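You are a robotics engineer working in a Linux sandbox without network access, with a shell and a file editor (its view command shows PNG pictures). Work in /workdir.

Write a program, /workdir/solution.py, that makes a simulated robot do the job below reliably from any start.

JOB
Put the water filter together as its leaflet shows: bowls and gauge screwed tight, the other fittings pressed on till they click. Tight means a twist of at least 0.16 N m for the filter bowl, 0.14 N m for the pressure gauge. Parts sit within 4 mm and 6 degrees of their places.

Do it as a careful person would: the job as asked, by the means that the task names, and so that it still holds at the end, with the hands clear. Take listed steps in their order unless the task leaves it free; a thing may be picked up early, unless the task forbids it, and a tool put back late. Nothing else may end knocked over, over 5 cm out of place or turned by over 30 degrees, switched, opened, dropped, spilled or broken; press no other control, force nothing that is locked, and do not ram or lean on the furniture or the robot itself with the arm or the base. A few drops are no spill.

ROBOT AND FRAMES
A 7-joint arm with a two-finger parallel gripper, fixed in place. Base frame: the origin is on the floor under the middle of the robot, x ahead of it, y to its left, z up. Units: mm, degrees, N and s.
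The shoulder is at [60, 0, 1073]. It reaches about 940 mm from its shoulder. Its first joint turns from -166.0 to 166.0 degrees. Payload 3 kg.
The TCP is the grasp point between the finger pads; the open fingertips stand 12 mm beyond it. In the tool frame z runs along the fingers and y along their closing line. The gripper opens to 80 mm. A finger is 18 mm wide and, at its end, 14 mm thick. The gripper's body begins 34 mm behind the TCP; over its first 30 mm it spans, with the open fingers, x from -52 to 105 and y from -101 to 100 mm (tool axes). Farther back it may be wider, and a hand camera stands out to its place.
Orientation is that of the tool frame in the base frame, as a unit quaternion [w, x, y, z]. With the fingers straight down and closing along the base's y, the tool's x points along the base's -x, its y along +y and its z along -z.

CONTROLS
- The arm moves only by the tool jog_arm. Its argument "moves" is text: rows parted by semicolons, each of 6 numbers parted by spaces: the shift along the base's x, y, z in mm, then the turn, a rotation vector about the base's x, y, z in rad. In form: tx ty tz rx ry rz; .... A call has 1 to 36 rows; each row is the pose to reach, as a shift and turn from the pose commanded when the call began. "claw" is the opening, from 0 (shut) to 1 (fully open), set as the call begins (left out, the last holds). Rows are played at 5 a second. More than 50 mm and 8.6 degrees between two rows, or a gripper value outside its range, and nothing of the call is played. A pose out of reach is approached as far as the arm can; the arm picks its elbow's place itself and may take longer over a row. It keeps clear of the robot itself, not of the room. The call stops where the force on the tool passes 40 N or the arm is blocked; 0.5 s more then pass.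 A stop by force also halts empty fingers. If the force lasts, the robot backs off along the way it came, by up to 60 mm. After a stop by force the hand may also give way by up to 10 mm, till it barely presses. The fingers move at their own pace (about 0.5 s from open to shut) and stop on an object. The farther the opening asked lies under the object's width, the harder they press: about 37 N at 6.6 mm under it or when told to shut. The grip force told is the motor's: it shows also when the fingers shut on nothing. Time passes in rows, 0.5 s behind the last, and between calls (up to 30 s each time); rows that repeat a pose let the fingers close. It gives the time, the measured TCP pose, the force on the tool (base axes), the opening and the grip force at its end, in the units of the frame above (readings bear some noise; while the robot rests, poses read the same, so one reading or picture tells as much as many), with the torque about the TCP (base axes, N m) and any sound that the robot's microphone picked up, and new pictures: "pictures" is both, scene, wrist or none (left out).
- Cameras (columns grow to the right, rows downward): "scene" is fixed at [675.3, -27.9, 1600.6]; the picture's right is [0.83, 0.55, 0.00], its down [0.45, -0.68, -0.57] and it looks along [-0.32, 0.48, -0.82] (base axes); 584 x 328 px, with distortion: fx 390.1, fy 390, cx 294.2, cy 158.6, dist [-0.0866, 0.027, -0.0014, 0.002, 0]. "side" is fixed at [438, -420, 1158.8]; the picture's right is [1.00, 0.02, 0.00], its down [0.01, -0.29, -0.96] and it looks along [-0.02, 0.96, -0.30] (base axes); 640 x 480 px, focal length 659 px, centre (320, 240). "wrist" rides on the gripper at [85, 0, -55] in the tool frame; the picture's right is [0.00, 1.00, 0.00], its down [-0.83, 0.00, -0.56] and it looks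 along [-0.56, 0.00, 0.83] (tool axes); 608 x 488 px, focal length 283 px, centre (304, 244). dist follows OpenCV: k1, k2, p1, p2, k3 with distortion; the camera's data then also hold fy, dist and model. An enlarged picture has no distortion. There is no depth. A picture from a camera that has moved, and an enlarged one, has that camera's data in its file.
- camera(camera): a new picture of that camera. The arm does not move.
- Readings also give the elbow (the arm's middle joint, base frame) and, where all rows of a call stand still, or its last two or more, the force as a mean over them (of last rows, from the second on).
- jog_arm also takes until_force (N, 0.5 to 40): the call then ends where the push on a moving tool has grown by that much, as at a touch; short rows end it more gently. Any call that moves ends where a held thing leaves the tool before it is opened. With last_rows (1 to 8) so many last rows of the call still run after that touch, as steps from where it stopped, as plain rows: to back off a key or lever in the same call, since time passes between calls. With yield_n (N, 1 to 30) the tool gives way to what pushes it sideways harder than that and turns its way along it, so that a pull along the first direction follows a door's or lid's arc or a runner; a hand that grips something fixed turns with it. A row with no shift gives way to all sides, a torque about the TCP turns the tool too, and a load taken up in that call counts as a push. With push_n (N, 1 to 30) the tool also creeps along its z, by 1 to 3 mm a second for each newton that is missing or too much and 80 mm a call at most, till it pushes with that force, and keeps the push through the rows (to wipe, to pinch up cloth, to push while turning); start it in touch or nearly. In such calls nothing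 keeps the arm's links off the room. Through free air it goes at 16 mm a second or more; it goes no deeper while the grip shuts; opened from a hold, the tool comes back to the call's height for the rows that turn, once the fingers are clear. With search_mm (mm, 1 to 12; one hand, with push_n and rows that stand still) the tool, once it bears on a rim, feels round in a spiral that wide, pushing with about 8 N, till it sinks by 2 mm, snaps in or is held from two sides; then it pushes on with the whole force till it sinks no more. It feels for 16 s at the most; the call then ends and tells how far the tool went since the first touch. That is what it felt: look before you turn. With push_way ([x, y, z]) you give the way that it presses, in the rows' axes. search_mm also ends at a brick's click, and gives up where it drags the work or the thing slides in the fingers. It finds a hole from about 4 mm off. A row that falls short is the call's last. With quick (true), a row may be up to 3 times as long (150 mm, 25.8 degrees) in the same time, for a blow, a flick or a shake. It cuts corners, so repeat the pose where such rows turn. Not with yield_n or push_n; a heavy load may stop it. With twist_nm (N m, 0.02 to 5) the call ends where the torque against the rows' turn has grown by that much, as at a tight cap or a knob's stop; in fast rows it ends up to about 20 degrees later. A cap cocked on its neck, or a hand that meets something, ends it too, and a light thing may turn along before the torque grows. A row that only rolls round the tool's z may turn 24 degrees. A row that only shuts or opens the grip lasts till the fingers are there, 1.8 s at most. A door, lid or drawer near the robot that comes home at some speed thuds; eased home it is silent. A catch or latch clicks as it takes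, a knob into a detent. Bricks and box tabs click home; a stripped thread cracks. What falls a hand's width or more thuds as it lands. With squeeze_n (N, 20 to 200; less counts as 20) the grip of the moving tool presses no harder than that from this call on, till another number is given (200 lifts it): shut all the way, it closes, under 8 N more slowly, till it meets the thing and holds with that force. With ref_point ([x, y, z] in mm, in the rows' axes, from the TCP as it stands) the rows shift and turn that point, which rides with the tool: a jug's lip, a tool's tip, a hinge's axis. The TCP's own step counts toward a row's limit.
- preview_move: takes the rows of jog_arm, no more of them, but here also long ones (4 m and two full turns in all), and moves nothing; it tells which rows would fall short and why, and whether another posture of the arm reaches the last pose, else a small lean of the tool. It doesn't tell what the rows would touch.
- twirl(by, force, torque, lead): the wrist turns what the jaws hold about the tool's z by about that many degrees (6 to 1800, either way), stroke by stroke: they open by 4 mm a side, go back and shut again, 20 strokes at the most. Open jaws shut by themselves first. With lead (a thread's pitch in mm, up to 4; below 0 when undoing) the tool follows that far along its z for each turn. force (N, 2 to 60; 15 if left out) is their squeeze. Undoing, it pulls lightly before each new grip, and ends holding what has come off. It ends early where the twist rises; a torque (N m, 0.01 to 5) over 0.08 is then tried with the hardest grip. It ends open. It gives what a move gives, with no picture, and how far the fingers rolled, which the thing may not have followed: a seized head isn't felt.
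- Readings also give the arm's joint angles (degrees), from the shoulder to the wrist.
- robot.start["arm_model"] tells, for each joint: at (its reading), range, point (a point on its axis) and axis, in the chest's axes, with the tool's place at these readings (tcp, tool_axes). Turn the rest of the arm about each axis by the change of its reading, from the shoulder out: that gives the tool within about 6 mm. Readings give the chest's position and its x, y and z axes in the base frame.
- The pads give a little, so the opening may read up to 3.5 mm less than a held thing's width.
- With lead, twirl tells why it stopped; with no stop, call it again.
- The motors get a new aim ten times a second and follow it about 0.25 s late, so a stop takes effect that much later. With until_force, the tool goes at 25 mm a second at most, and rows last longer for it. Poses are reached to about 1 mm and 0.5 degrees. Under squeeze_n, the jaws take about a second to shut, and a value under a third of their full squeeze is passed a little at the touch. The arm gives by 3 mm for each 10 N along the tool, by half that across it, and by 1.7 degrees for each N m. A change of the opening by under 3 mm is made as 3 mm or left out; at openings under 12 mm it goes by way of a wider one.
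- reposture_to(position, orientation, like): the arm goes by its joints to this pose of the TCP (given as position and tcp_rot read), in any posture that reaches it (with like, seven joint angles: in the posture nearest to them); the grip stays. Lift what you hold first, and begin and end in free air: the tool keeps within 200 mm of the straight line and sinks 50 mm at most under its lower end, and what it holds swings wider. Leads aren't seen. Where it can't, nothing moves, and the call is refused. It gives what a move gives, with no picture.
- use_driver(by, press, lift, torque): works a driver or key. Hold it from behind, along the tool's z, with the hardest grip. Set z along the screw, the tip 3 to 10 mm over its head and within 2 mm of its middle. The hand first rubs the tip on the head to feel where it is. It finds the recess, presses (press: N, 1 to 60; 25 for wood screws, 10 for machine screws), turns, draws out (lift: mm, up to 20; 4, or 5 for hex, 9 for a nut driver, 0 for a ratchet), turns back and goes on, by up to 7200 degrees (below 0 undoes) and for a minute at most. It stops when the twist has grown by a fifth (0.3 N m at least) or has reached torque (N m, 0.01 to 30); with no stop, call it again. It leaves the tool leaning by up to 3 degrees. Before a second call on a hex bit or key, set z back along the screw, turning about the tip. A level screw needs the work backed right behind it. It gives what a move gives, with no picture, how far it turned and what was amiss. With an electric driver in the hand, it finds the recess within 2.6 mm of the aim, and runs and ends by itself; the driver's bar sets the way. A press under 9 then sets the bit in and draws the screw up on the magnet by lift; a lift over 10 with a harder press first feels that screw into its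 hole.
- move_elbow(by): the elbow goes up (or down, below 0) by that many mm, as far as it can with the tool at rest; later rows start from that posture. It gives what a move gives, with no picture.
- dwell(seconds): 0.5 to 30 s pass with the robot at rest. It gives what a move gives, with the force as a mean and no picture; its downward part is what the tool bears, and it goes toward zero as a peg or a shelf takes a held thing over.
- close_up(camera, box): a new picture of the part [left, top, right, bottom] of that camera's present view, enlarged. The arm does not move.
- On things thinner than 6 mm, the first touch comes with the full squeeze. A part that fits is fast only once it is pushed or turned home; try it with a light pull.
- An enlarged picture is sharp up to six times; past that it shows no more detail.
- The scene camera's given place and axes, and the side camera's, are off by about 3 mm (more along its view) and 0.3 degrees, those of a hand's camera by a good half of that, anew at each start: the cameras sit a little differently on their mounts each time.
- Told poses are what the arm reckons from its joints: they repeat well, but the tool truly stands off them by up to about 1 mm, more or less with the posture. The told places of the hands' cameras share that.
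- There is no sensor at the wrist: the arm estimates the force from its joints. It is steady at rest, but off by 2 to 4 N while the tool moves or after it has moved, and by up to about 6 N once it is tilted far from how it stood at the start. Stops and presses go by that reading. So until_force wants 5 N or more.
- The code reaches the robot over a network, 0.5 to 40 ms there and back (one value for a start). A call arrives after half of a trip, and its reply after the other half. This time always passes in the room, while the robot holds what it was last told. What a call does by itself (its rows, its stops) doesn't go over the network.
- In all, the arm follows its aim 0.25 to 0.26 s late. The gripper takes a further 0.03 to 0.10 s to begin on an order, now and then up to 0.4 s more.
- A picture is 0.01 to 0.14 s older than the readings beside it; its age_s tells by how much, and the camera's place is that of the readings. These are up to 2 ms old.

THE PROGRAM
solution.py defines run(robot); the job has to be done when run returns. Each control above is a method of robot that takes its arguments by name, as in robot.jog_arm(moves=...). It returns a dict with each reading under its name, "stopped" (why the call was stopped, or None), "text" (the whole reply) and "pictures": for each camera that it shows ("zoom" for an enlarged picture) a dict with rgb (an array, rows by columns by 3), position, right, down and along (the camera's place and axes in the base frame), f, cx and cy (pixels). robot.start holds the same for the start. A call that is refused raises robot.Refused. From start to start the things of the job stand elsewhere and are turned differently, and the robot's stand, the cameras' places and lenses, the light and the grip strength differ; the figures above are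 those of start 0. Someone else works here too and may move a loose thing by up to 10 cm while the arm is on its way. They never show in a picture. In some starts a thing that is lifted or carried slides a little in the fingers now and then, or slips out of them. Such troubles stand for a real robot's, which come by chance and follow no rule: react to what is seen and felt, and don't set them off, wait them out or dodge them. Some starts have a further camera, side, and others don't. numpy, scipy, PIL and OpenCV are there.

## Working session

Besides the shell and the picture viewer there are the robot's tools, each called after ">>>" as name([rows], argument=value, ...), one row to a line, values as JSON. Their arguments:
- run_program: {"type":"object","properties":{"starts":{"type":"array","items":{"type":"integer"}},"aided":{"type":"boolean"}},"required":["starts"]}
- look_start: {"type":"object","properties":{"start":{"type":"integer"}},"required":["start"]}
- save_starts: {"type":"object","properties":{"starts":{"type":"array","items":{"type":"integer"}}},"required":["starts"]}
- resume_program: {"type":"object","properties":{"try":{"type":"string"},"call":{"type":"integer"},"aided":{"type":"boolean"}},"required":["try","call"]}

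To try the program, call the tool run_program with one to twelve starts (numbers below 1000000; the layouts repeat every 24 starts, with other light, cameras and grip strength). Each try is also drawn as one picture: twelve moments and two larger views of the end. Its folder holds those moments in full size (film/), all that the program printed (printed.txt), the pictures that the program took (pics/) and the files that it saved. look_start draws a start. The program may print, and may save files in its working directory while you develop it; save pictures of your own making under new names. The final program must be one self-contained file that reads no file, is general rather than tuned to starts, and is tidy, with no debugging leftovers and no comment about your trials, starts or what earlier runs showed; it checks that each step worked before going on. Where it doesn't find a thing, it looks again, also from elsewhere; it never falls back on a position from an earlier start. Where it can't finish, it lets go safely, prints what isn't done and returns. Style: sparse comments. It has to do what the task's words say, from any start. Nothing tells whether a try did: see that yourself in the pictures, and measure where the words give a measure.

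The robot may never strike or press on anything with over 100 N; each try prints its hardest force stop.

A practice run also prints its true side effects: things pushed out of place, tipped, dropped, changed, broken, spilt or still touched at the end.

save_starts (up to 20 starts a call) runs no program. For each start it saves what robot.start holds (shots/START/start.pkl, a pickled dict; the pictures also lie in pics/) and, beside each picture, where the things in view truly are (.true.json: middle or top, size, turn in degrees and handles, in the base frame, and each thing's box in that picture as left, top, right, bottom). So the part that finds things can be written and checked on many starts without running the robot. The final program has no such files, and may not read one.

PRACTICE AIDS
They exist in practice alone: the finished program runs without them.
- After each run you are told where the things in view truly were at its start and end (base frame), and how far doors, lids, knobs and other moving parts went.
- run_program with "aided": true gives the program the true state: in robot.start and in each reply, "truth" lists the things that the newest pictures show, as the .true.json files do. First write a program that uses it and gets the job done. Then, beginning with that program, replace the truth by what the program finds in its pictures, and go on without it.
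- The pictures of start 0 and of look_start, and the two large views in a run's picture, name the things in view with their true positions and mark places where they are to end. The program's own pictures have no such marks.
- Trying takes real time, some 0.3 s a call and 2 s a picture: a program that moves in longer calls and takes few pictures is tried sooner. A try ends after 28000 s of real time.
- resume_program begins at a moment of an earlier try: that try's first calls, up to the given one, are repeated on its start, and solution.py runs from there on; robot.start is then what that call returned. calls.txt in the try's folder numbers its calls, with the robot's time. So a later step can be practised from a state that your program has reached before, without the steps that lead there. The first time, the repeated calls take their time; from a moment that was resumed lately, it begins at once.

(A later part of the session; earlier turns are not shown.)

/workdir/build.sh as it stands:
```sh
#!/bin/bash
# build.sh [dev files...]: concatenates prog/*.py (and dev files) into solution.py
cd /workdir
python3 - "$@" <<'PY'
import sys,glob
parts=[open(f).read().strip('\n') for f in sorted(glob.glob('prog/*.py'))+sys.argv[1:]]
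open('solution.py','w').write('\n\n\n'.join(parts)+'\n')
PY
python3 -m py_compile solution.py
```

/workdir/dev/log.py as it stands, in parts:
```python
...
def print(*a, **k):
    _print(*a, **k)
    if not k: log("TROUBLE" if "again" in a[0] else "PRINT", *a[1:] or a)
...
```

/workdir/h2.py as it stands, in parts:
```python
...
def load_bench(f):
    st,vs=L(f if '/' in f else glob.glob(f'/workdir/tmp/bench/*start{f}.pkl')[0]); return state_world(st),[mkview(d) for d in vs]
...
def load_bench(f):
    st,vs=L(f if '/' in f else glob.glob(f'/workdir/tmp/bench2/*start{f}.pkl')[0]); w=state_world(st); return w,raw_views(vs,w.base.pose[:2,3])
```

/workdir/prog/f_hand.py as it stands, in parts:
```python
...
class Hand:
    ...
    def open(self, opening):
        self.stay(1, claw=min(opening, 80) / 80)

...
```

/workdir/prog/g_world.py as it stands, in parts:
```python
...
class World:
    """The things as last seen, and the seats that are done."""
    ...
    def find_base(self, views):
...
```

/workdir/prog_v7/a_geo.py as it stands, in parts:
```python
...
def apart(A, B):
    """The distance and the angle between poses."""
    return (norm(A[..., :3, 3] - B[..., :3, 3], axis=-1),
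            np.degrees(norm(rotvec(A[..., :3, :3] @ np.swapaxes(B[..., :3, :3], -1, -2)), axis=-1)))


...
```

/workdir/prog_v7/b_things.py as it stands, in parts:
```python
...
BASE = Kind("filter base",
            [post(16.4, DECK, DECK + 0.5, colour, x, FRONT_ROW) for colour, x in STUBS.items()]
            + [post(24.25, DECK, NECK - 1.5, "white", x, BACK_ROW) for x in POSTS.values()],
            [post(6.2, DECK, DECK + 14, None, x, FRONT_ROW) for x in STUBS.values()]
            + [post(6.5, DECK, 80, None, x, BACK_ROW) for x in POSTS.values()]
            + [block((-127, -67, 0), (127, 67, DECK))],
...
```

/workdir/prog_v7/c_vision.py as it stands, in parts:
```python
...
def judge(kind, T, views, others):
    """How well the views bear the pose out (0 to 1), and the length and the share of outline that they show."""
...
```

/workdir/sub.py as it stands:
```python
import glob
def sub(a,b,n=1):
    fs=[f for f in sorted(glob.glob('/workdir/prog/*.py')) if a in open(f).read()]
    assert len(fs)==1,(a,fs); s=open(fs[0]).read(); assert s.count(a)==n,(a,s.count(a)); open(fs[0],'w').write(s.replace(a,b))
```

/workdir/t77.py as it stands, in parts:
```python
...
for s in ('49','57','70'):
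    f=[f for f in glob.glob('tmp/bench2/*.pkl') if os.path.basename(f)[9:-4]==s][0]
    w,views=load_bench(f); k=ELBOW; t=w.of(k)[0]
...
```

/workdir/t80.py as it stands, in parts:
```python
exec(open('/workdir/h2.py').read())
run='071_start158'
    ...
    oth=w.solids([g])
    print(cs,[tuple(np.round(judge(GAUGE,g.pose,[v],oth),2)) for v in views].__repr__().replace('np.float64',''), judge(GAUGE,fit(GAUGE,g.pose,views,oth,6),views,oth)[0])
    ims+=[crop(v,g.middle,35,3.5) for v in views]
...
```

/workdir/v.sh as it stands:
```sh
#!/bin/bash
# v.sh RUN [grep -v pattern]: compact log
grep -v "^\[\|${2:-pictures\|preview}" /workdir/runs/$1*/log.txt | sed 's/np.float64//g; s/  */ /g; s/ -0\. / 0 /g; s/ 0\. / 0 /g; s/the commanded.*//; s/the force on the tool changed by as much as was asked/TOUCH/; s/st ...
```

```bash
cd /workdir && export OMP_NUM_THREADS=1; python3 - <<'EOF'
from sub import sub
sub('''"blue": ((-1.2, -0.17), (0.24, 1.3), (30, 999)),''','''"blue": ((-1.2, 0.02), (0.2, 1.3), (20, 999)),''')
sub("# Green and blue are the only colours that the table and the base never take on.","# Green is the only colour that the table and the base never take on.")
EOF
awk 'length>120{print FILENAME":"FNR": "length}' prog/*.py; cat t71.py; cat > t81.py <<'EOF'
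exec(open('/workdir/h2.py').read())
R=[]
for f in sorted(glob.glob('tmp/bench2/*.pkl'))[::2]:
    w,views=load_bench(f); w2=World(arm); ok=w2.find_base(views[:1])
    R.append((os.path.basename(f)[9:-4],ok,*(np.round(apart(w2.base.pose,w.base.pose),1) if ok else ()),round(judge(BASE,w2.base.pose,views[:1],[])[0],2) if ok else 0))
print(repr(R).replace('np.float64',''))
EOF
time python3 t81.py
```

```text
exec(open('/workdir/h.py').read())
import resource,cProfile,pstats,tracemalloc
run='066_start129'
views=[]
for c in looks(run):
    v,w,held,d=load_look(run,c); views.append(v)
gains=np.reshape(d['state']['gain'],(1,1,3))
w=World(arm)
w.find_base(views[:1]); middle=w.base.pose[:2,3]
gains=gains*wood_gains(views,middle)
for v in views: v.balance(gains)
print('rss',resource.getrusage(0).ru_maxrss/1e3)
w.find_base(views)
_d=detect
def detect(kind,*a,**k):
    t=time.time(); r=_d(kind,*a,**k); print(kind.name,len(r),round(time.time()-t,1),'rss',resource.getrusage(0).ru_maxrss//1000,[np.round(x.pose[:3,3],1) for x in r][:1],flush=True); return r
cProfile.run('w.take_stock(views,None,False)','/workdir/tmp/prof')
pstats.Stats('/workdir/tmp/prof').sort_stats('tottime').print_stats(14)
[('49', True, (0.2), (0.0), (0.84)), ('52', True, (0.3), (0.1), (0.83)), ('55', True, (0.6), (0.1), (0.79)), ('57', True, (0.6), (0.0), (0.83)), ('59', True, (0.3), (0.1), (0.85)), ('50', True, (0.2), (0.0), (0.85)), ('67', True, (0.2), (0.0), (0.78)), ('70', True, (0.3), (0.0), (0.88)), ('73', True, (0.1), (0.0), (0.77)), ('78', True, (0.5), (0.0), (0.82)), ('75', True, (0.4), (0.0), (0.82)), ('79', True, (0.6), (0.0), (0.82)), ('83', True, (0.3), (0.0), (0.8)), ('85', True, (0.3), (0.0), (0.82)), ('88', True, (0.6), (0.0), (0.85)), ('90', True, (0.6), (0.0), (0.81)), ('95', True, (0.3), (0.0), (0.86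)), ('103', True, (0.1), (0.1), (0.82)), ('208', True, (0.5), (0.0), (0.85)), ('211', True, (0.5), (0.1), (0.8)), ('222', True, (0.6), (0.0), (0.84)), ('234', True, (0.3), (0.0), (0.85))]
real	0m41.616s
user	0m39.186s
sys	0m0.529s
```

```bash
cd /workdir && rm -rf prog_v8 && cp -r prog prog_v8 && ./build.sh dev/log.py && df -h /workdir | tail -1
```

```text
/dev/vda        252G   28G   55G  34% /
```

>>> run_program(starts=[168,169,170,171,172,173,174,175,176,177,178,179], aided=true)

```text
start 168: the program ran to its end; ended at 1183 s after 584 calls; force stops 0; side effects: none; picture: runs/074_start168/film.png
truly, at the start (base frame, mm): filter base middle [495.0, 502.0, 770.0], turned -45.0 degrees; cartridge seal middle [585.0, 605.0, 736.0], turned -55.0 degrees; sediment cartridge middle [394.0, 775.0, 777.0], turned -69.0 degrees; cartridge seal middle [317.0, 581.0, 736.0], turned 133.0 degrees; carbon cartridge middle [296.0, 528.0, 777.0], turned 125.0 degrees; cartridge seal middle [647.0, 545.0, 736.0], turned -104.0 degrees; ceramic cartridge middle [221.0, 416.0, 777.0], turned -96.0 degrees; filter bowl middle [731.0, 458.0, 758.0], turned 122.0 degrees; filter bowl middle [666.0, 370.0, 758.0], turned -35.0 degrees; filter bowl middle [554.0, 288.0, 758.0], turned 130.0 degrees; inlet elbow middle [350.0, 373.0, 740.0], turned -155.0 degrees; pressure gauge middle [392.0, 426.0, 744.0], turned 144.0 degrees; drain cap middle [107.0, 531.0, 740.0], turned -15.0 degrees; tap knob middle [147.0, 607.0, 742.0], turned -176.0 degrees; filter spout middle [491.0, 214.0, 815.0], turned -31.0 degrees; spout holder middle [488.0, 216.0, 743.0], turned -31.0 degrees
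truly, at the end (base frame, mm): filter base middle [492.0, 498.0, 770.0], turned -45.0 degrees; cartridge seal middle [451.0, 576.0, 784.0], turned -122.0 degrees; sediment cartridge middle [451.0, 576.0, 837.0], turned -115.0 degrees; cartridge seal middle [570.0, 456.0, 784.0], turned 175.0 degrees; carbon cartridge middle [511.0, 516.0, 837.0], turned 169.0 degrees; cartridge seal middle [511.0, 516.0, 784.0], turned -117.0 degrees; ceramic cartridge middle [570.0, 456.0, 837.0], turned 53.0 degrees; filter bowl middle [571.0, 456.0, 828.0], turned 3.0 degrees; filter bowl middle [451.0, 576.0, 828.0], turned 123.0 degrees; filter bowl middle [511.0, 516.0, 828.0], turned -27.0 degrees; inlet elbow middle [385.0, 547.0, 778.0], turned -45.0 degrees; pressure gauge middle [426.0, 505.0, 776.0], turned 159.0 degrees; drain cap middle [463.0, 468.0, 772.0], turned -165.0 degrees; tap knob middle [499.0, 431.0, 774.0], turned -42.0 degrees; filter spout middle [557.0, 373.0, 836.0], turned -45.0 degrees; spout holder middle [487.0, 216.0, 743.0], turned -31.0 degrees
The filter is put together.

start 169: the program ran to its end; ended at 1168 s after 598 calls; force stops 0; side effects: none; picture: runs/074_start169/film.png
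truly, at the start (base frame, mm): filter base middle [692.0, 75.0, 770.0], turned -95.0 degrees; cartridge seal middle [479.0, 76.0, 736.0], turned 45.0 degrees; sediment cartridge middle [523.0, 202.0, 777.0], turned -62.0 degrees; cartridge seal middle [456.0, -3.0, 736.0], turned 44.0 degrees; carbon cartridge middle [864.0, 100.0, 777.0], turned -23.0 degrees; cartridge seal middle [557.0, 132.0, 736.0], turned -165.0 degrees; ceramic cartridge middle [865.0, 342.0, 777.0], turned 100.0 degrees; filter bowl middle [821.0, -139.0, 758.0], turned 32.0 degrees; filter bowl middle [705.0, -120.0, 796.0], turned 0.0 degrees; filter bowl middle [614.0, -134.0, 758.0], turned 134.0 degrees; inlet elbow middle [687.0, 393.0, 740.0], turned -101.0 degrees; pressure gauge middle [601.0, 334.0, 744.0], turned -41.0 degrees; drain cap middle [641.0, 248.0, 740.0], turned -148.0 degrees; tap knob middle [554.0, 39.0, 742.0], turned 66.0 degrees; filter spout middle [503.0, -109.0, 815.0], turned -102.0 degrees; spout holder middle [504.0, -106.0, 743.0], turned -102.0 degrees
truly, at the end (base frame, mm): filter base middle [692.0, 75.0, 770.0], turned -94.0 degrees; cartridge seal middle [723.0, 158.0, 784.0], turned -63.0 degrees; sediment cartridge middle [724.0, 159.0, 837.0], turned 54.0 degrees; cartridge seal middle [712.0, -11.0, 784.0], turned -169.0 degrees; carbon cartridge middle [718.0, 74.0, 837.0], turned -26.0 degrees; cartridge seal middle [718.0, 73.0, 784.0], turned 121.0 degrees; ceramic cartridge middle [712.0, -11.0, 837.0], turned 170.0 degrees; filter bowl middle [712.0, -11.0, 828.0], turned -64.0 degrees; filter bowl middle [718.0, 73.0, 828.0], turned -78.0 degrees; filter bowl middle [723.0, 158.0, 828.0], turned -48.0 degrees; inlet elbow middle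 [657.0, 189.0, 778.0], turned -93.0 degrees; pressure gauge middle [653.0, 130.0, 776.0], turned 120.0 degrees; drain cap middle [650.0, 78.0, 772.0], turned -137.0 degrees; tap knob middle [646.0, 26.0, 774.0], turned 32.0 degrees; filter spout middle [641.0, -55.0, 836.0], turned -94.0 degrees; spout holder middle [504.0, -106.0, 743.0], turned -102.0 degrees
The filter is put together.

start 170: the program ran to its end; ended at 1205 s after 591 calls; force stops 0; side effects: none; picture: runs/074_start170/film.png
truly, at the start (base frame, mm): filter base middle [548.0, -382.0, 770.0], turned 59.0 degrees; cartridge seal middle [605.0, -26.0, 736.0], turned -141.0 degrees; sediment cartridge middle [658.0, -196.0, 777.0], turned -176.0 degrees; cartridge seal middle [767.0, -277.0, 736.0], turned 43.0 degrees; carbon cartridge middle [612.0, -111.0, 777.0], turned 124.0 degrees; cartridge seal middle [699.0, -249.0, 736.0], turned 41.0 degrees; ceramic cartridge middle [699.0, -75.0, 777.0], turned -167.0 degrees; filter bowl middle [456.0, -600.0, 758.0], turned 73.0 degrees; filter bowl middle [319.0, -480.0, 758.0], turned 27.0 degrees; filter bowl middle [385.0, -363.0, 758.0], turned -98.0 degrees; inlet elbow middle [785.0, -168.0, 740.0], turned -26.0 degrees; pressure gauge middle [525.0, -33.0, 744.0], turned -124.0 degrees; drain cap middle [347.0, -137.0, 740.0], turned 37.0 degrees; tap knob middle [444.0, -164.0, 742.0], turned 159.0 degrees; filter spout middle [275.0, -312.0, 815.0], turned -135.0 degrees; jar lid middle [718.0, 5.0, 738.0], turned -45.0 degrees
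truly, at the end (base frame, mm): filter base middle [547.0, -397.0, 770.0], turned -132.0 degrees; cartridge seal middle [510.0, -477.0, 784.0], turned 172.0 degrees; sediment cartridge middle [623.0, -351.0, 837.0], turned -100.0 degrees; cartridge seal middle [566.0, -414.0, 784.0], turned 124.0 degrees; carbon cartridge middle [566.0, -415.0, 837.0], turned 67.0 degrees; cartridge seal middle [624.0, -352.0, 784.0], turned 57.0 degrees; ceramic cartridge middle [510.0, -478.0, 837.0], turned 149.0 degrees; filter bowl middle [623.0, -351.0, 828.0], turned 115.0 degrees; filter bowl middle [567.0, -414.0, 828.0], turned -83.0 degrees; filter bowl middle [510.0, -478.0, 828.0], turned -160.0 degrees; inlet elbow middle [590.0, -286.0, 778.0], turned -131.0 degrees; pressure gauge middle [551.0, -330.0, 776.0], turned 14.0 degrees; drain cap middle [516.0, -369.0, 772.0], turned -140.0 degrees; tap knob middle [481.0, -408.0, 774.0], turned -1.0 degrees; filter spout middle [427.0, -468.0, 836.0], turned -132.0 degrees; water filter leaflet middle [742.0, -522.0, 863.0], turned -135.0 degrees
The filter is put together.

start 171: the program ran to its end; ended at 1087 s after 535 calls; force stops 1, the hardest at 40 N; side effects: none; picture: runs/074_start171/film.png
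truly, at the start (base frame, mm): filter base middle [467.0, 596.0, 770.0], turned -48.0 degrees; cartridge seal middle [353.0, 790.0, 736.0], turned 53.0 degrees; sediment cartridge middle [328.0, 544.0, 777.0], turned -52.0 degrees; cartridge seal middle [298.0, 668.0, 736.0], turned -164.0 degrees; carbon cartridge middle [511.0, 766.0, 777.0], turned -124.0 degrees; cartridge seal middle [292.0, 484.0, 736.0], turned 152.0 degrees; ceramic cartridge middle [239.0, 706.0, 777.0], turned -136.0 degrees; filter bowl middle [699.0, 540.0, 758.0], turned 121.0 degrees; filter bowl middle [666.0, 398.0, 758.0], turned -64.0 degrees; filter bowl middle [604.0, 323.0, 796.0], turned 38.0 degrees; inlet elbow middle [251.0, 598.0, 740.0], turned -63.0 degrees; pressure gauge middle [165.0, 592.0, 744.0], turned 99.0 degrees; drain cap middle [538.0, 418.0, 740.0], turned 50.0 degrees; tap knob middle [354.0, 443.0, 742.0], turned -99.0 degrees; filter spout middle [475.0, 310.0, 815.0], turned -59.0 degrees; spout holder middle [473.0, 313.0, 743.0], turned -59.0 degrees
truly, at the end (base frame, mm): filter base middle [463.0, 593.0, 770.0], turned -47.0 degrees; cartridge seal middle [539.0, 549.0, 784.0], turned -24.0 degrees; sediment cartridge middle [424.0, 673.0, 837.0], turned 172.0 degrees; cartridge seal middle [482.0, 611.0, 784.0], turned 45.0 degrees; carbon cartridge middle [482.0, 610.0, 837.0], turned -171.0 degrees; cartridge seal middle [425.0, 673.0, 784.0], turned -119.0 degrees; ceramic cartridge middle [539.0, 549.0, 837.0], turned -153.0 degrees; filter bowl middle [540.0, 548.0, 828.0], turned -78.0 degrees; filter bowl middle [424.0, 673.0, 828.0], turned -167.0 degrees; filter bowl middle [482.0, 611.0, 828.0], turned 5.0 degrees; inlet elbow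 middle [357.0, 646.0, 778.0], turned -47.0 degrees; pressure gauge middle [397.0, 603.0, 776.0], turned -129.0 degrees; drain cap middle [432.0, 565.0, 772.0], turned -58.0 degrees; tap knob middle [468.0, 527.0, 774.0], turned 123.0 degrees; filter spout middle [523.0, 467.0, 836.0], turned -47.0 degrees; spout holder middle [473.0, 313.0, 743.0], turned -59.0 degrees
Looking again: stopped in row 1: the force on the tool passed its limit at 40 N (the readings are from after the stop); the commanded pose is now the measured one
The filter is put together.

start 172: the program ran to its end; ended at 1243 s after 616 calls; force stops 0; side effects: none; picture: runs/074_start172/film.png
truly, at the start (base frame, mm): filter base middle [354.0, 573.0, 770.0], turned -45.0 degrees; cartridge seal middle [336.0, 762.0, 736.0], turned 57.0 degrees; sediment cartridge middle [72.0, 584.0, 777.0], turned 58.0 degrees; cartridge seal middle [39.0, 669.0, 736.0], turned -52.0 degrees; carbon cartridge middle [159.0, 775.0, 777.0], turned 80.0 degrees; cartridge seal middle [186.0, 638.0, 736.0], turned 128.0 degrees; ceramic cartridge middle [293.0, 449.0, 777.0], turned -138.0 degrees; filter bowl middle [535.0, 561.0, 758.0], turned -110.0 degrees; filter bowl middle [448.0, 675.0, 758.0], turned 156.0 degrees; filter bowl middle [636.0, 480.0, 758.0], turned 9.0 degrees; inlet elbow middle [206.0, 516.0, 740.0], turned -129.0 degrees; pressure gauge middle [142.0, 699.0, 744.0], turned 3.0 degrees; drain cap middle [385.0, 373.0, 740.0], turned 161.0 degrees; tap knob middle [519.0, 436.0, 742.0], turned -44.0 degrees; filter spout middle [355.0, 303.0, 815.0], turned -47.0 degrees; spout holder middle [353.0, 306.0, 743.0], turned -47.0 degrees
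truly, at the end (base frame, mm): filter base middle [357.0, 570.0, 770.0], turned -47.0 degrees; cartridge seal middle [433.0, 526.0, 784.0], turned -48.0 degrees; sediment cartridge middle [317.0, 649.0, 837.0], turned 102.0 degrees; cartridge seal middle [375.0, 587.0, 784.0], turned 171.0 degrees; carbon cartridge middle [375.0, 587.0, 837.0], turned -4.0 degrees; cartridge seal middle [317.0, 649.0, 784.0], turned 97.0 degrees; ceramic cartridge middle [433.0, 526.0, 837.0], turned -79.0 degrees; filter bowl middle [317.0, 649.0, 828.0], turned 7.0 degrees; filter bowl middle [375.0, 588.0, 828.0], turned 73.0 degrees; filter bowl middle [434.0, 526.0, 828.0], turned -25.0 degrees; inlet elbow middle [250.0, 621.0, 778.0], turned -46.0 degrees; pressure gauge middle [290.0, 579.0, 776.0], turned -163.0 degrees; drain cap middle [326.0, 541.0, 772.0], turned -21.0 degrees; tap knob middle [362.0, 503.0, 774.0], turned -136.0 degrees; filter spout middle [418.0, 444.0, 836.0], turned -46.0 degrees; spout holder middle [353.0, 306.0, 743.0], turned -48.0 degrees
Looking again: stopped in row 5: the held thing left the tool; the commanded pose is now the measured one
The filter is put together.

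start 173: the program ran to its end; ended at 1468 s after 706 calls; force stops 2, the hardest at 40 N; side effects: none; picture: runs/074_start173/film.png
truly, at the start (base frame, mm): filter base middle [460.0, 467.0, 770.0], turned -45.0 degrees; cartridge seal middle [568.0, 321.0, 736.0], turned 131.0 degrees; sediment cartridge middle [273.0, 557.0, 777.0], turned 111.0 degrees; cartridge seal middle [443.0, 661.0, 736.0], turned 34.0 degrees; carbon cartridge middle [352.0, 606.0, 777.0], turned 45.0 degrees; cartridge seal middle [296.0, 666.0, 736.0], turned 46.0 degrees; ceramic cartridge middle [337.0, 800.0, 777.0], turned 70.0 degrees; filter bowl middle [718.0, 348.0, 758.0], turned -123.0 degrees; filter bowl middle [630.0, 481.0, 758.0], turned -76.0 degrees; filter bowl middle [333.0, 269.0, 758.0], turned -21.0 degrees; inlet elbow middle [206.0, 422.0, 740.0], turned -146.0 degrees; pressure gauge middle [295.0, 391.0, 744.0], turned 72.0 degrees; drain cap middle [165.0, 548.0, 740.0], turned 169.0 degrees; tap knob middle [220.0, 620.0, 742.0], turned 35.0 degrees; filter spout middle [459.0, 198.0, 815.0], turned -43.0 degrees; jar lid middle [137.0, 648.0, 738.0], turned 45.0 degrees
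truly, at the end (base frame, mm): filter base middle [458.0, 461.0, 770.0], turned -42.0 degrees; cartridge seal middle [475.0, 480.0, 784.0], turned 103.0 degrees; sediment cartridge middle [412.0, 537.0, 837.0], turned 159.0 degrees; cartridge seal middle [412.0, 537.0, 784.0], turned 146.0 degrees; carbon cartridge middle [475.0, 480.0, 837.0], turned 142.0 degrees; cartridge seal middle [539.0, 423.0, 784.0], turned 19.0 degrees; ceramic cartridge middle [539.0, 423.0, 837.0], turned 87.0 degrees; filter bowl middle [412.0, 537.0, 828.0], turned 123.0 degrees; filter bowl middle [476.0, 480.0, 828.0], turned -23.0 degrees; filter bowl middle [539.0, 423.0, 828.0], turned -5.0 degrees; inlet elbow middle [348.0, 504.0, 778.0], turned -46.0 degrees; pressure gauge middle [391.0, 464.0, 776.0], turned -62.0 degrees; drain cap middle [430.0, 429.0, 772.0], turned 21.0 degrees; tap knob middle [469.0, 395.0, 774.0], turned -157.0 degrees; filter spout middle [529.0, 340.0, 836.0], turned -42.0 degrees; spout holder middle [456.0, 199.0, 743.0], turned -42.0 degrees
Looking again: stopped in row 4: the held thing left the tool; the commanded pose is now the measured one
Looking again: the tap knob isn't where it was
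Looking again: the inlet elbow doesn't click
The filter is put together.

start 174: the program ran to its end; ended at 1204 s after 594 calls; force stops 0; side effects: none; picture: runs/074_start174/film.png
truly, at the start (base frame, mm): filter base middle [495.0, 361.0, 770.0], turned -45.0 degrees; cartridge seal middle [349.0, 154.0, 736.0], turned 124.0 degrees; sediment cartridge middle [534.0, 475.0, 777.0], turned -158.0 degrees; cartridge seal middle [431.0, 674.0, 736.0], turned -121.0 degrees; carbon cartridge middle [464.0, 559.0, 777.0], turned -64.0 degrees; cartridge seal middle [286.0, 278.0, 736.0], turned 14.0 degrees; ceramic cartridge middle [299.0, 346.0, 777.0], turned -132.0 degrees; filter bowl middle [679.0, 242.0, 758.0], turned 148.0 degrees; filter bowl middle [392.0, 288.0, 758.0], turned 123.0 degrees; filter bowl middle [644.0, 105.0, 758.0], turned 89.0 degrees; inlet elbow middle [189.0, 416.0, 740.0], turned -66.0 degrees; pressure gauge middle [385.0, 549.0, 744.0], turned 92.0 degrees; drain cap middle [568.0, 202.0, 740.0], turned -176.0 degrees; tap knob middle [366.0, 479.0, 742.0], turned 134.0 degrees; filter spout middle [485.0, 113.0, 815.0], turned -46.0 degrees; spout holder middle [483.0, 116.0, 743.0], turned -46.0 degrees
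truly, at the end (base frame, mm): filter base middle [496.0, 360.0, 770.0], turned -45.0 degrees; cartridge seal middle [514.0, 378.0, 784.0], turned -132.0 degrees; sediment cartridge middle [455.0, 439.0, 837.0], turned -67.0 degrees; cartridge seal middle [455.0, 438.0, 784.0], turned 166.0 degrees; carbon cartridge middle [515.0, 378.0, 837.0], turned -3.0 degrees; cartridge seal middle [574.0, 318.0, 784.0], turned -109.0 degrees; ceramic cartridge middle [574.0, 318.0, 837.0], turned -59.0 degrees; filter bowl middle [455.0, 438.0, 828.0], turned 52.0 degrees; filter bowl middle [574.0, 318.0, 828.0], turned -8.0 degrees; filter bowl middle [515.0, 378.0, 828.0], turned 22.0 degrees; inlet elbow middle [388.0, 409.0, 778.0], turned -46.0 degrees; pressure gauge middle [430.0, 367.0, 776.0], turned -88.0 degrees; drain cap middle [466.0, 330.0, 772.0], turned 94.0 degrees; tap knob middle [503.0, 293.0, 774.0], turned -166.0 degrees; filter spout middle [560.0, 235.0, 836.0], turned -46.0 degrees; spout holder middle [482.0, 115.0, 743.0], turned -45.0 degrees
The filter is put together.

start 175: the program ran to its end; ended at 1222 s after 590 calls; force stops 0; side effects: none; picture: runs/074_start175/film.png
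truly, at the start (base frame, mm): filter base middle [495.0, 502.0, 770.0], turned -45.0 degrees; cartridge seal middle [550.0, 626.0, 736.0], turned 116.0 degrees; sediment cartridge middle [300.0, 655.0, 777.0], turned 177.0 degrees; cartridge seal middle [448.0, 306.0, 736.0], turned 37.0 degrees; carbon cartridge middle [295.0, 554.0, 777.0], turned -23.0 degrees; cartridge seal middle [413.0, 746.0, 736.0], turned -48.0 degrees; ceramic cartridge middle [226.0, 455.0, 777.0], turned 108.0 degrees; filter bowl middle [739.0, 412.0, 758.0], turned 125.0 degrees; filter bowl middle [677.0, 320.0, 758.0], turned -174.0 degrees; filter bowl middle [596.0, 240.0, 758.0], turned 131.0 degrees; inlet elbow middle [400.0, 391.0, 740.0], turned 38.0 degrees; pressure gauge middle [405.0, 683.0, 744.0], turned 66.0 degrees; drain cap middle [330.0, 440.0, 740.0], turned 99.0 degrees; tap knob middle [626.0, 542.0, 742.0], turned -144.0 degrees; filter spout middle [496.0, 195.0, 815.0], turned -54.0 degrees; spout holder middle [494.0, 197.0, 743.0], turned -54.0 degrees
truly, at the end (base frame, mm): filter base middle [494.0, 501.0, 770.0], turned -46.0 degrees; cartridge seal middle [453.0, 580.0, 784.0], turned -66.0 degrees; sediment cartridge middle [453.0, 580.0, 837.0], turned -74.0 degrees; cartridge seal middle [512.0, 519.0, 784.0], turned -24.0 degrees; carbon cartridge middle [513.0, 520.0, 837.0], turned 171.0 degrees; cartridge seal middle [571.0, 459.0, 784.0], turned -109.0 degrees; ceramic cartridge middle [572.0, 458.0, 837.0], turned -164.0 degrees; filter bowl middle [572.0, 458.0, 828.0], turned -12.0 degrees; filter bowl middle [453.0, 580.0, 828.0], turned -91.0 degrees; filter bowl middle [513.0, 519.0, 828.0], turned -15.0 degrees; inlet elbow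 middle [387.0, 552.0, 778.0], turned -46.0 degrees; pressure gauge middle [428.0, 509.0, 776.0], turned 110.0 degrees; drain cap middle [464.0, 472.0, 772.0], turned 54.0 degrees; tap knob middle [500.0, 435.0, 774.0], turned -174.0 degrees; filter spout middle [557.0, 376.0, 836.0], turned -46.0 degrees; spout holder middle [495.0, 198.0, 743.0], turned -54.0 degrees
Looking again: the tap knob isn't where it was
The filter is put together.

start 176: the program ran to its end; ended at 1193 s after 572 calls; force stops 0; side effects: none; picture: runs/074_start176/film.png
truly, at the start (base frame, mm): filter base middle [495.0, 431.0, 770.0], turned -45.0 degrees; cartridge seal middle [347.0, 325.0, 736.0], turned 142.0 degrees; sediment cartridge middle [330.0, 417.0, 777.0], turned 13.0 degrees; cartridge seal middle [546.0, 605.0, 736.0], turned -145.0 degrees; carbon cartridge middle [575.0, 537.0, 777.0], turned 173.0 degrees; cartridge seal middle [671.0, 328.0, 736.0], turned 155.0 degrees; ceramic cartridge middle [235.0, 425.0, 777.0], turned -48.0 degrees; filter bowl middle [664.0, 450.0, 758.0], turned 107.0 degrees; filter bowl middle [410.0, 267.0, 758.0], turned -172.0 degrees; filter bowl middle [601.0, 238.0, 758.0], turned 21.0 degrees; inlet elbow middle [350.0, 521.0, 740.0], turned 71.0 degrees; pressure gauge middle [214.0, 497.0, 744.0], turned 61.0 degrees; drain cap middle [172.0, 416.0, 740.0], turned -100.0 degrees; tap knob middle [263.0, 313.0, 742.0], turned 111.0 degrees; filter spout middle [489.0, 169.0, 815.0], turned -45.0 degrees; jar lid middle [173.0, 612.0, 738.0], turned 45.0 degrees
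truly, at the end (base frame, mm): filter base middle [494.0, 429.0, 770.0], turned -44.0 degrees; cartridge seal middle [512.0, 447.0, 784.0], turned 126.0 degrees; sediment cartridge middle [452.0, 507.0, 837.0], turned -46.0 degrees; cartridge seal middle [573.0, 388.0, 784.0], turned 172.0 degrees; carbon cartridge middle [513.0, 447.0, 837.0], turned 68.0 degrees; cartridge seal middle [452.0, 507.0, 784.0], turned 35.0 degrees; ceramic cartridge middle [573.0, 388.0, 837.0], turned -121.0 degrees; filter bowl middle [513.0, 448.0, 828.0], turned -4.0 degrees; filter bowl middle [573.0, 388.0, 828.0], turned -15.0 degrees; filter bowl middle [452.0, 507.0, 828.0], turned 121.0 degrees; inlet elbow middle [386.0, 477.0, 778.0], turned -44.0 degrees; pressure gauge middle [428.0, 435.0, 776.0], turned -147.0 degrees; drain cap middle [465.0, 399.0, 772.0], turned 112.0 degrees; tap knob middle [502.0, 363.0, 774.0], turned -53.0 degrees; filter spout middle [560.0, 305.0, 836.0], turned -45.0 degrees; spout holder middle [486.0, 172.0, 743.0], turned -46.0 degrees
The filter is put together.

start 177: the program ran to its end; ended at 1294 s after 606 calls; force stops 0; side effects: none; picture: runs/074_start177/film.png
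truly, at the start (base frame, mm): filter base middle [332.0, 502.0, 770.0], turned -42.0 degrees; cartridge seal middle [294.0, 802.0, 736.0], turned -138.0 degrees; sediment cartridge middle [211.0, 362.0, 777.0], turned 145.0 degrees; cartridge seal middle [229.0, 640.0, 736.0], turned 6.0 degrees; carbon cartridge middle [285.0, 709.0, 777.0], turned 121.0 degrees; cartridge seal middle [351.0, 328.0, 736.0], turned 163.0 degrees; ceramic cartridge middle [179.0, 483.0, 777.0], turned 175.0 degrees; filter bowl middle [575.0, 435.0, 758.0], turned 104.0 degrees; filter bowl middle [381.0, 643.0, 758.0], turned 119.0 degrees; filter bowl middle [463.0, 304.0, 758.0], turned 62.0 degrees; inlet elbow middle [143.0, 392.0, 740.0], turned 145.0 degrees; pressure gauge middle [134.0, 692.0, 744.0], turned 178.0 degrees; drain cap middle [477.0, 545.0, 740.0], turned 89.0 degrees; tap knob middle [128.0, 551.0, 742.0], turned 34.0 degrees; filter spout middle [332.0, 220.0, 815.0], turned -53.0 degrees; spout holder middle [330.0, 223.0, 743.0], turned -53.0 degrees
truly, at the end (base frame, mm): filter base middle [333.0, 500.0, 770.0], turned -41.0 degrees; cartridge seal middle [414.0, 463.0, 784.0], turned 90.0 degrees; sediment cartridge middle [287.0, 576.0, 837.0], turned -94.0 degrees; cartridge seal middle [350.0, 519.0, 784.0], turned -95.0 degrees; carbon cartridge middle [350.0, 520.0, 837.0], turned 4.0 degrees; cartridge seal middle [287.0, 576.0, 784.0], turned 131.0 degrees; ceramic cartridge middle [413.0, 464.0, 837.0], turned -16.0 degrees; filter bowl middle [286.0, 576.0, 828.0], turned 39.0 degrees; filter bowl middle [414.0, 463.0, 828.0], turned -26.0 degrees; filter bowl middle [350.0, 520.0, 828.0], turned 0.0 degrees; inlet elbow middle [222.0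, 542.0, 778.0], turned -43.0 degrees; pressure gauge middle [266.0, 503.0, 776.0], turned 77.0 degrees; drain cap middle [305.0, 469.0, 772.0], turned -56.0 degrees; tap knob middle [344.0, 434.0, 774.0], turned -157.0 degrees; filter spout middle [405.0, 381.0, 836.0], turned -41.0 degrees; spout holder middle [330.0, 222.0, 743.0], turned -53.0 degrees
The filter is put together.

start 178: the program ran to its end; ended at 1080 s after 528 calls; force stops 0; side effects: none; picture: runs/074_start178/film.png
truly, at the start (base frame, mm): filter base middle [492.0, 477.0, 770.0], turned 47.0 degrees; cartridge seal middle [322.0, 641.0, 736.0], turned 65.0 degrees; sediment cartridge middle [143.0, 542.0, 777.0], turned -172.0 degrees; cartridge seal middle [479.0, 716.0, 736.0], turned -170.0 degrees; carbon cartridge middle [413.0, 774.0, 777.0], turned 147.0 degrees; cartridge seal middle [503.0, 317.0, 736.0], turned 36.0 degrees; ceramic cartridge middle [337.0, 749.0, 777.0], turned 20.0 degrees; filter bowl middle [758.0, 430.0, 758.0], turned -179.0 degrees; filter bowl middle [637.0, 441.0, 758.0], turned 46.0 degrees; filter bowl middle [613.0, 235.0, 758.0], turned 92.0 degrees; inlet elbow middle [361.0, 579.0, 740.0], turned 180.0 degrees; pressure gauge middle [281.0, 508.0, 744.0], turned -99.0 degrees; drain cap middle [411.0, 223.0, 740.0], turned 115.0 degrees; tap knob middle [663.0, 298.0, 742.0], turned 169.0 degrees; filter spout middle [489.0, 240.0, 815.0], turned -45.0 degrees; spout holder middle [486.0, 242.0, 743.0], turned -45.0 degrees
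truly, at the end (base frame, mm): filter base middle [488.0, 473.0, 770.0], turned 47.0 degrees; cartridge seal middle [410.0, 429.0, 784.0], turned -83.0 degrees; sediment cartridge middle [410.0, 429.0, 837.0], turned -50.0 degrees; cartridge seal middle [468.0, 492.0, 784.0], turned -67.0 degrees; carbon cartridge middle [468.0, 491.0, 837.0], turned -76.0 degrees; cartridge seal middle [526.0, 553.0, 784.0], turned -86.0 degrees; ceramic cartridge middle [526.0, 553.0, 837.0], turned 82.0 degrees; filter bowl middle [527.0, 553.0, 828.0], turned -28.0 degrees; filter bowl middle [411.0, 429.0, 828.0], turned 14.0 degrees; filter bowl middle [469.0, 491.0, 828.0], turned -28.0 degrees; inlet elbow middle [443.0, 364.0, 778.0], turned 46.0 degrees; pressure gauge middle [483.0, 407.0, 776.0], turned 128.0 degrees; drain cap middle [518.0, 445.0, 772.0], turned -153.0 degrees; tap knob middle [554.0, 483.0, 774.0], turned 125.0 degrees; filter spout middle [609.0, 542.0, 836.0], turned 47.0 degrees; water filter leaflet middle [699.0, 706.0, 863.0], turned -45.0 degrees
The filter is put together.

start 179: the program ran to its end; ended at 1383 s after 632 calls; force stops 0; side effects: none; picture: runs/074_start179/film.png
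truly, at the start (base frame, mm): filter base middle [460.0, 537.0, 770.0], turned -45.0 degrees; cartridge seal middle [225.0, 540.0, 736.0], turned -36.0 degrees; sediment cartridge middle [305.0, 634.0, 777.0], turned -77.0 degrees; cartridge seal middle [276.0, 496.0, 736.0], turned 0.0 degrees; carbon cartridge middle [363.0, 791.0, 777.0], turned 83.0 degrees; cartridge seal middle [226.0, 647.0, 736.0], turned -133.0 degrees; ceramic cartridge middle [413.0, 421.0, 777.0], turned 38.0 degrees; filter bowl middle [629.0, 554.0, 758.0], turned 114.0 degrees; filter bowl middle [651.0, 403.0, 758.0], turned 40.0 degrees; filter bowl middle [545.0, 325.0, 758.0], turned 151.0 degrees; inlet elbow middle [420.0, 725.0, 740.0], turned -141.0 degrees; pressure gauge middle [289.0, 382.0, 744.0], turned -107.0 degrees; drain cap middle [382.0, 362.0, 740.0], turned -3.0 degrees; tap knob middle [549.0, 641.0, 742.0], turned -132.0 degrees; filter spout middle [426.0, 253.0, 815.0], turned -45.0 degrees; spout holder middle [423.0, 255.0, 743.0], turned -45.0 degrees
truly, at the end (base frame, mm): filter base middle [456.0, 538.0, 770.0], turned -44.0 degrees; cartridge seal middle [535.0, 497.0, 784.0], turned 54.0 degrees; sediment cartridge middle [414.0, 615.0, 837.0], turned 13.0 degrees; cartridge seal middle [414.0, 615.0, 784.0], turned 37.0 degrees; carbon cartridge middle [475.0, 556.0, 837.0], turned 173.0 degrees; cartridge seal middle [475.0, 556.0, 784.0], turned -178.0 degrees; ceramic cartridge middle [535.0, 497.0, 837.0], turned -5.0 degrees; filter bowl middle [535.0, 497.0, 828.0], turned -67.0 degrees; filter bowl middle [414.0, 616.0, 828.0], turned 1.0 degrees; filter bowl middle [475.0, 556.0, 828.0], turned 1.0 degrees; inlet elbow middle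 [348.0, 585.0, 778.0], turned -43.0 degrees; pressure gauge middle [390.0, 544.0, 776.0], turned 89.0 degrees; drain cap middle [427.0, 508.0, 772.0], turned 147.0 degrees; tap knob middle [464.0, 471.0, 774.0], turned 171.0 degrees; filter spout middle [523.0, 415.0, 836.0], turned -44.0 degrees; spout holder middle [423.0, 256.0, 743.0], turned -45.0 degrees
The filter is put together.
```

```bash
cd /workdir; W=160 ./v.sh 074_start173 | grep -n "take inlet" ; W=160 ./v.sh 074_start173 | awk '/take inlet/{c++} c>=2' | sed 's/ q\[[^]]*\]//' | head -75; W=170 ./v.sh 074_start171 | grep -B6 TROUBLE; grep -h screwed runs/074*/log.txt | awk '{printf $2" "}'
```

```text
566:take inlet elbow at [206.8 420. 740. ] -> table cost 10.7 lean 4430 grip 4
585:take inlet elbow at [284.2 626.1 746. ] -> seat cost 3.5 lean 2222 grip 1
632:take inlet elbow at [356.7 414.5 740. ] -> table cost 14.0 lean 2252 grip 2
652:take inlet elbow at [210. 564. 746.] -> seat cost 5.3 lean 2222 grip 1
take inlet elbow at [284.2 626.1 746. ] -> seat cost 3.5 lean 2222 grip 1
 #587 n1 {claw: 0.6} p[336.4 346.4 1099.8] F[2.2 -1.5 0.7] w48.2 g0 
 #589 n26 {} p[284.5 624.9 821.8] F[0.3 0.1 1.5] w48.2 g0 
 follow inlet elbow True score 0.93 share 0.68 moved [3.2 0.7 0 ] 2.5 err [3.7 1. 0 ] tilt 0.0/0 yaw 137.3/-40.0
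 #591 n16 {uf: 8} p[287.8 625.8 753.9] F[0.2 -0.2 1.9] w48.2 g0 
 #592 n4 {claw: 0 squeeze_n: 60} p[287.7 625.8 754.0] F[-0.1 -0.1 0.8] w38.1 g34 
deliver inlet elbow seat
 #594 n12 {} p[351.8 508.4 862.3] F[1.2 0.2 1.1] w38.1 g34 
 base True score 0.74 share 0.31 moved [3.7 0.1 0 ] 0.0 err [ 4.9 -0.8 0 ] tilt 0.0/0 yaw -44.6/-44.0
 #596 n12 {uf: 8} p[354.4 510.6 810.3] F[1.1 -0.9 0.0] w38.1 g34 
 base True score 0.57 share 0.17 moved [0.4 0.3 0 ] 0.2 err [ 5.3 -0.5 0 ] tilt 0.0/0 yaw -44.8/-44.0
 in hand: err [ 2.8 0.1 -0.6] tilt 0.1/1 yaw 135.5/-44.0
 #598 n10 {uf: 6} p[355.1 510.2 796.0] F[0.3 -0.6 0.5] w24.2 g35 row 8: TOUCH; 
 #599 n8 {push_n: 10 search_mm: 5} p[355.3 498.9 782.1] F[-0.6 -0.2 8.7] w24.6 g34 
 #600 n8 {push_n: 10} p[355.3 498.9 782.1] F[-0.6 -1.6 9.8] w24.6 g34 
 #601 n8 {push_n: 17} p[355.3 498.9 782.0] F[-1.3 -3.3 15.9] w24.6 g34 
 #602 n8 {push_n: 24} p[355.2 498.8 781.9] F[-2.3 -6.1 24.4] w24.6 g34 
 #603 n8 {push_n: 30} p[354.1 498.4 777.9] F[0.0 -1.0 3.3] w23.3 g34 row 7: the force on the tool passed its limit at 40 N (the readi
 #604 n5 {} p[354.1 498.5 777.9] F[-0.8 -1.7 4.1] w23.3 g34 
 #605 n5 {} p[354.1 498.5 777.9] F[-0.5 -2.2 6.4] w23.3 g34 
 #606 n5 {} p[354.1 498.5 777.9] F[-0.6 -2.8 8.7] w23.3 g34 
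 #607 n5 {} p[354.1 498.5 777.9] F[-0.9 -3.5 10.9] w23.1 g34 
 #608 n5 {push_n: 2} p[354.2 498.5 777.9] F[0.2 -0.2 1.0] w23.1 g34 
 #609 n1 {claw: 0.6} p[351.0 500.8 778.8] F[-6.0 4.9 2.0] w47.1 g0 
 #610 n2 {} p[354.5 497.8 817.7] F[0.6 -0.7 0.9] w48.2 g0 
 #611 n4 {claw: 0 squeeze_n: 20} p[354.5 497.8 817.6] F[0.3 -0.5 0.9] w0.0 g4 
 #612 n14 {uf: 6} p[354.3 498.0 788.4] F[0.3 -0.7 1.1] w0.0 g4 row 13: TOUCH; 
 #613 n8 {push_n: 10} p[354.3 498.0 788.4] F[-0.6 -3.4 9.7] w0.0 g4 
 #614 n8 {push_n: 17} p[354.3 498.0 788.4] F[-1.3 -5.5 16.2] w0.0 g5 
 #615 n8 {push_n: 24} p[354.3 497.9 788.3] F[-2.0 -8.1 24.7] w0.0 g4 
 #616 n8 {push_n: 30} p[354.3 497.9 788.3] F[-2.5 -9.3 28.7] w0.0 g4 
 #617 n5 {} p[354.3 497.9 788.3] F[-2.8 -10.1 31.2] w0.0 g4 
 #618 n5 {} p[354.3 497.9 788.3] F[-3.1 -10.6 33.4] w0.0 g4 
 #619 n5 {} p[354.3 497.9 788.3] F[-3.5 -11.3 35.5] w0.0 g4 
 #620 n5 {push_n: 2} p[354.3 497.9 788.4] F[-0.2 -1.1 1.0] w0.0 g5 
TROUBLE the inlet elbow doesnt click
 #621 n3 {} p[354.3 498.0 788.4] F[-0.3 -1.2 1.1] w0.0 g5 
 #622 n1 {claw: 0.12} p[354.3 498.0 788.4] F[-0.2 -1.3 1.2] w9.9 g0 
 #623 n14 {} p[354.6 498.1 1060.6] F[0.2 -0.4 0.4] w9.9 g0 
 #624 n1 {position: [354.29999999999995 497.90000000000003 1110.0] like: [59.437684406552336 3.810663893264173 0.0 107.85150593133213 0.11807920776249857 68.317
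survey
 #626 n25 {} p[325.2 470.1 1097.0] F[0.7 -0.7 0.7] w9.9 g0 
 base True score 0.72 share 0.47 moved [-2.2 -2.4 0 ] 0.8 err [ 1.1 -1.9 0 ] tilt 0.0/0 yaw -44.0/-44.0
 #629 n4 {} p[221.1 524.8 1096.5] F[2.1 -1.4 1.4] w9.9 g0 
 #632 n12 {} p[520.6 271.5 1097.1] F[1.2 0.6 -0.3] w9.9 g0 
 #635 n7 {} p[336.2 344.8 1099.1] F[2.1 0.9 1.2] w9.9 g0 
 missing [] leaflets 2
take inlet elbow at [356.7 414.5 740. ] -> table cost 14.0 lean 2252 grip 2
 #637 n1 {claw: 0.6} p[336.5 344.9 1099.4] F[2.6 0.4 0.7] w48.0 g0 
 #639 n27 {} p[350.5 410.4 821.6] F[0.5 -0.3 0.6] w48.0 g0 
 follow inlet elbow True score 0.85 share 0.69 moved [2.3 2.2 0 ] 0.5 err [ 2.1 0.6 0 ] tilt 90.0/91 yaw -51.5/127.0
 #641 n16 {uf: 8} p[353.4 412.7 749.1] F[1.7 -0.4 1.6] w48.0 g0 
 #642 n4 {claw: 0 squeeze_n: 60} p[353.5 412.6 749.1] F[1.5 -0.2 1.6] w36.7 g35 
deliver inlet elbow table
 #644 n18 {} p[204.2 561.8 797.6] F[-4.0 3.0 0.7] w36.7 g34 
 #645 n16 {uf: 6} p[204.4 562.4 757.8] F[-2.6 1.4 2.4] w36.7 g34 row 16: TOUCH; 
 #646 n1 {claw: 0.6} p[204.3 562.4 757.7] F[-2.6 2.2 1.3] w47.7 g0 
 #647 n3 {} p[204.2 561.5 817.4] F[-4.5 1.6 0.5] w47.7 g0 
survey
 #649 n36 {} p[201.4 542.0 1079.8] F[1.5 0.3 1.1] w47.7 g0 
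 #650 n3 {} p[175.3 527.3 1096.5] F[0.7 0.1 -0.4] w47.7 g0 
 base True score 0.79 share 0.40 moved [ 1.1 -0.7 0 ] 0.0 err [ 1.9 -2. 0 ] tilt 0.0/0 yaw -44.0/-44.0
 #653 n3 {} p[222.0 525.2 1096.6] F[-0.5 1.0 0.3] w47.7 g0 
 #656 n12 {} p[520.9 271.5 1096.8] F[1.5 0.4 0.7] w47.7 g0 
 #659 n7 {} p[336.4 345.5 1100.5] F[1.1 -0.8 1.3] w47.7 g0 
 refind inlet elbow True doubts 1 moved [12.7 7.9 0 ] 10.4 err [-0. -1. 0.] tilt 0.0/0 yaw -70.4/109.0
 missing [] leaflets 2
take inlet elbow at [210. 564. 746.] -> seat cost 5.3 lean 2222 grip 1
 #661 n1 {claw: 0.6} p[337.3 345.2 1100.1] F[1.6 -0.9 1.0] w47.7 g0 
 #663 n12 {} p[210.7 564.0 832.2] F[-2.4 1.9 0.1] w47.7 g0 
 follow inlet elbow True score 0.93 share 0.67 moved [-0.7 0.7 0 ] 1.7 err [-0.9 -0.3 0 ] tilt 0.0/0 yaw -72.0/109.0
 #665 n17 {uf: 8} p[209.9 564.8 753.9] F[-1.6 1.1 2.5] w47.7 g0 
 #666 n4 {claw: 0 squeeze_n: 60} p[210.0 564.8 753.8] F[-1.7 1.0 2.3] w38.1 g34 
deliver inlet elbow seat
 #668 n31 {} p[352.7 506.4 861.7] F[1.5 -0.5 2.3] w38.1 g34 
take tap knob at [353.1 441.4 741.9] -> seat cost 2.2 lean 1414 grip 0
 #427 n1 {claw: 0.5} p[431.6 563.4 839.4] F[0.0 -0.2 2.1] w40.3 g0 q[54 35 0 113 -28 10 38] 
 #429 n20 {} p[354.0 441.1 810.1] F[-1.2 0.5 1.8] w40.3 g0 q[3 37 47 129 -24 30 -84] 
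 follow tap knob True score 0.59 share 0.57 moved [0.1 1.2 0 ] 0.0 err [-0.8 -0.4 -0.1] tilt 0.0/0 yaw 0.0/-99.0
 #431 n14 {uf: 8} p[353.6 442.1 749.4] F[-1.8 -1.3 2.2] w40.3 g0 q[10 44 39 126 -29 25 -82] 
 #432 n4 {claw: 0 squeeze_n: 60} p[353.6 442.1 749.6] F[-0.8 -1.4 2.7] w29.1 g30 q[10 44 39 126 -29 25 -82] row 1: the force on the tool passed its limit at 40 N (the rea
TROUBLE row 1: the force on the tool passed its limit at 40 N (the readings are from after the stop); 
719 712 722 1078 721 718 723 1080 720 724 727 1085 720 723 719 1084 721 715 719 1083 723 719 731 1075 717 721 728 1095 727 717 719 1070 721 720 716 1083 720 731 727 1082 726 721 727 1079 720 786 721 1084 
```

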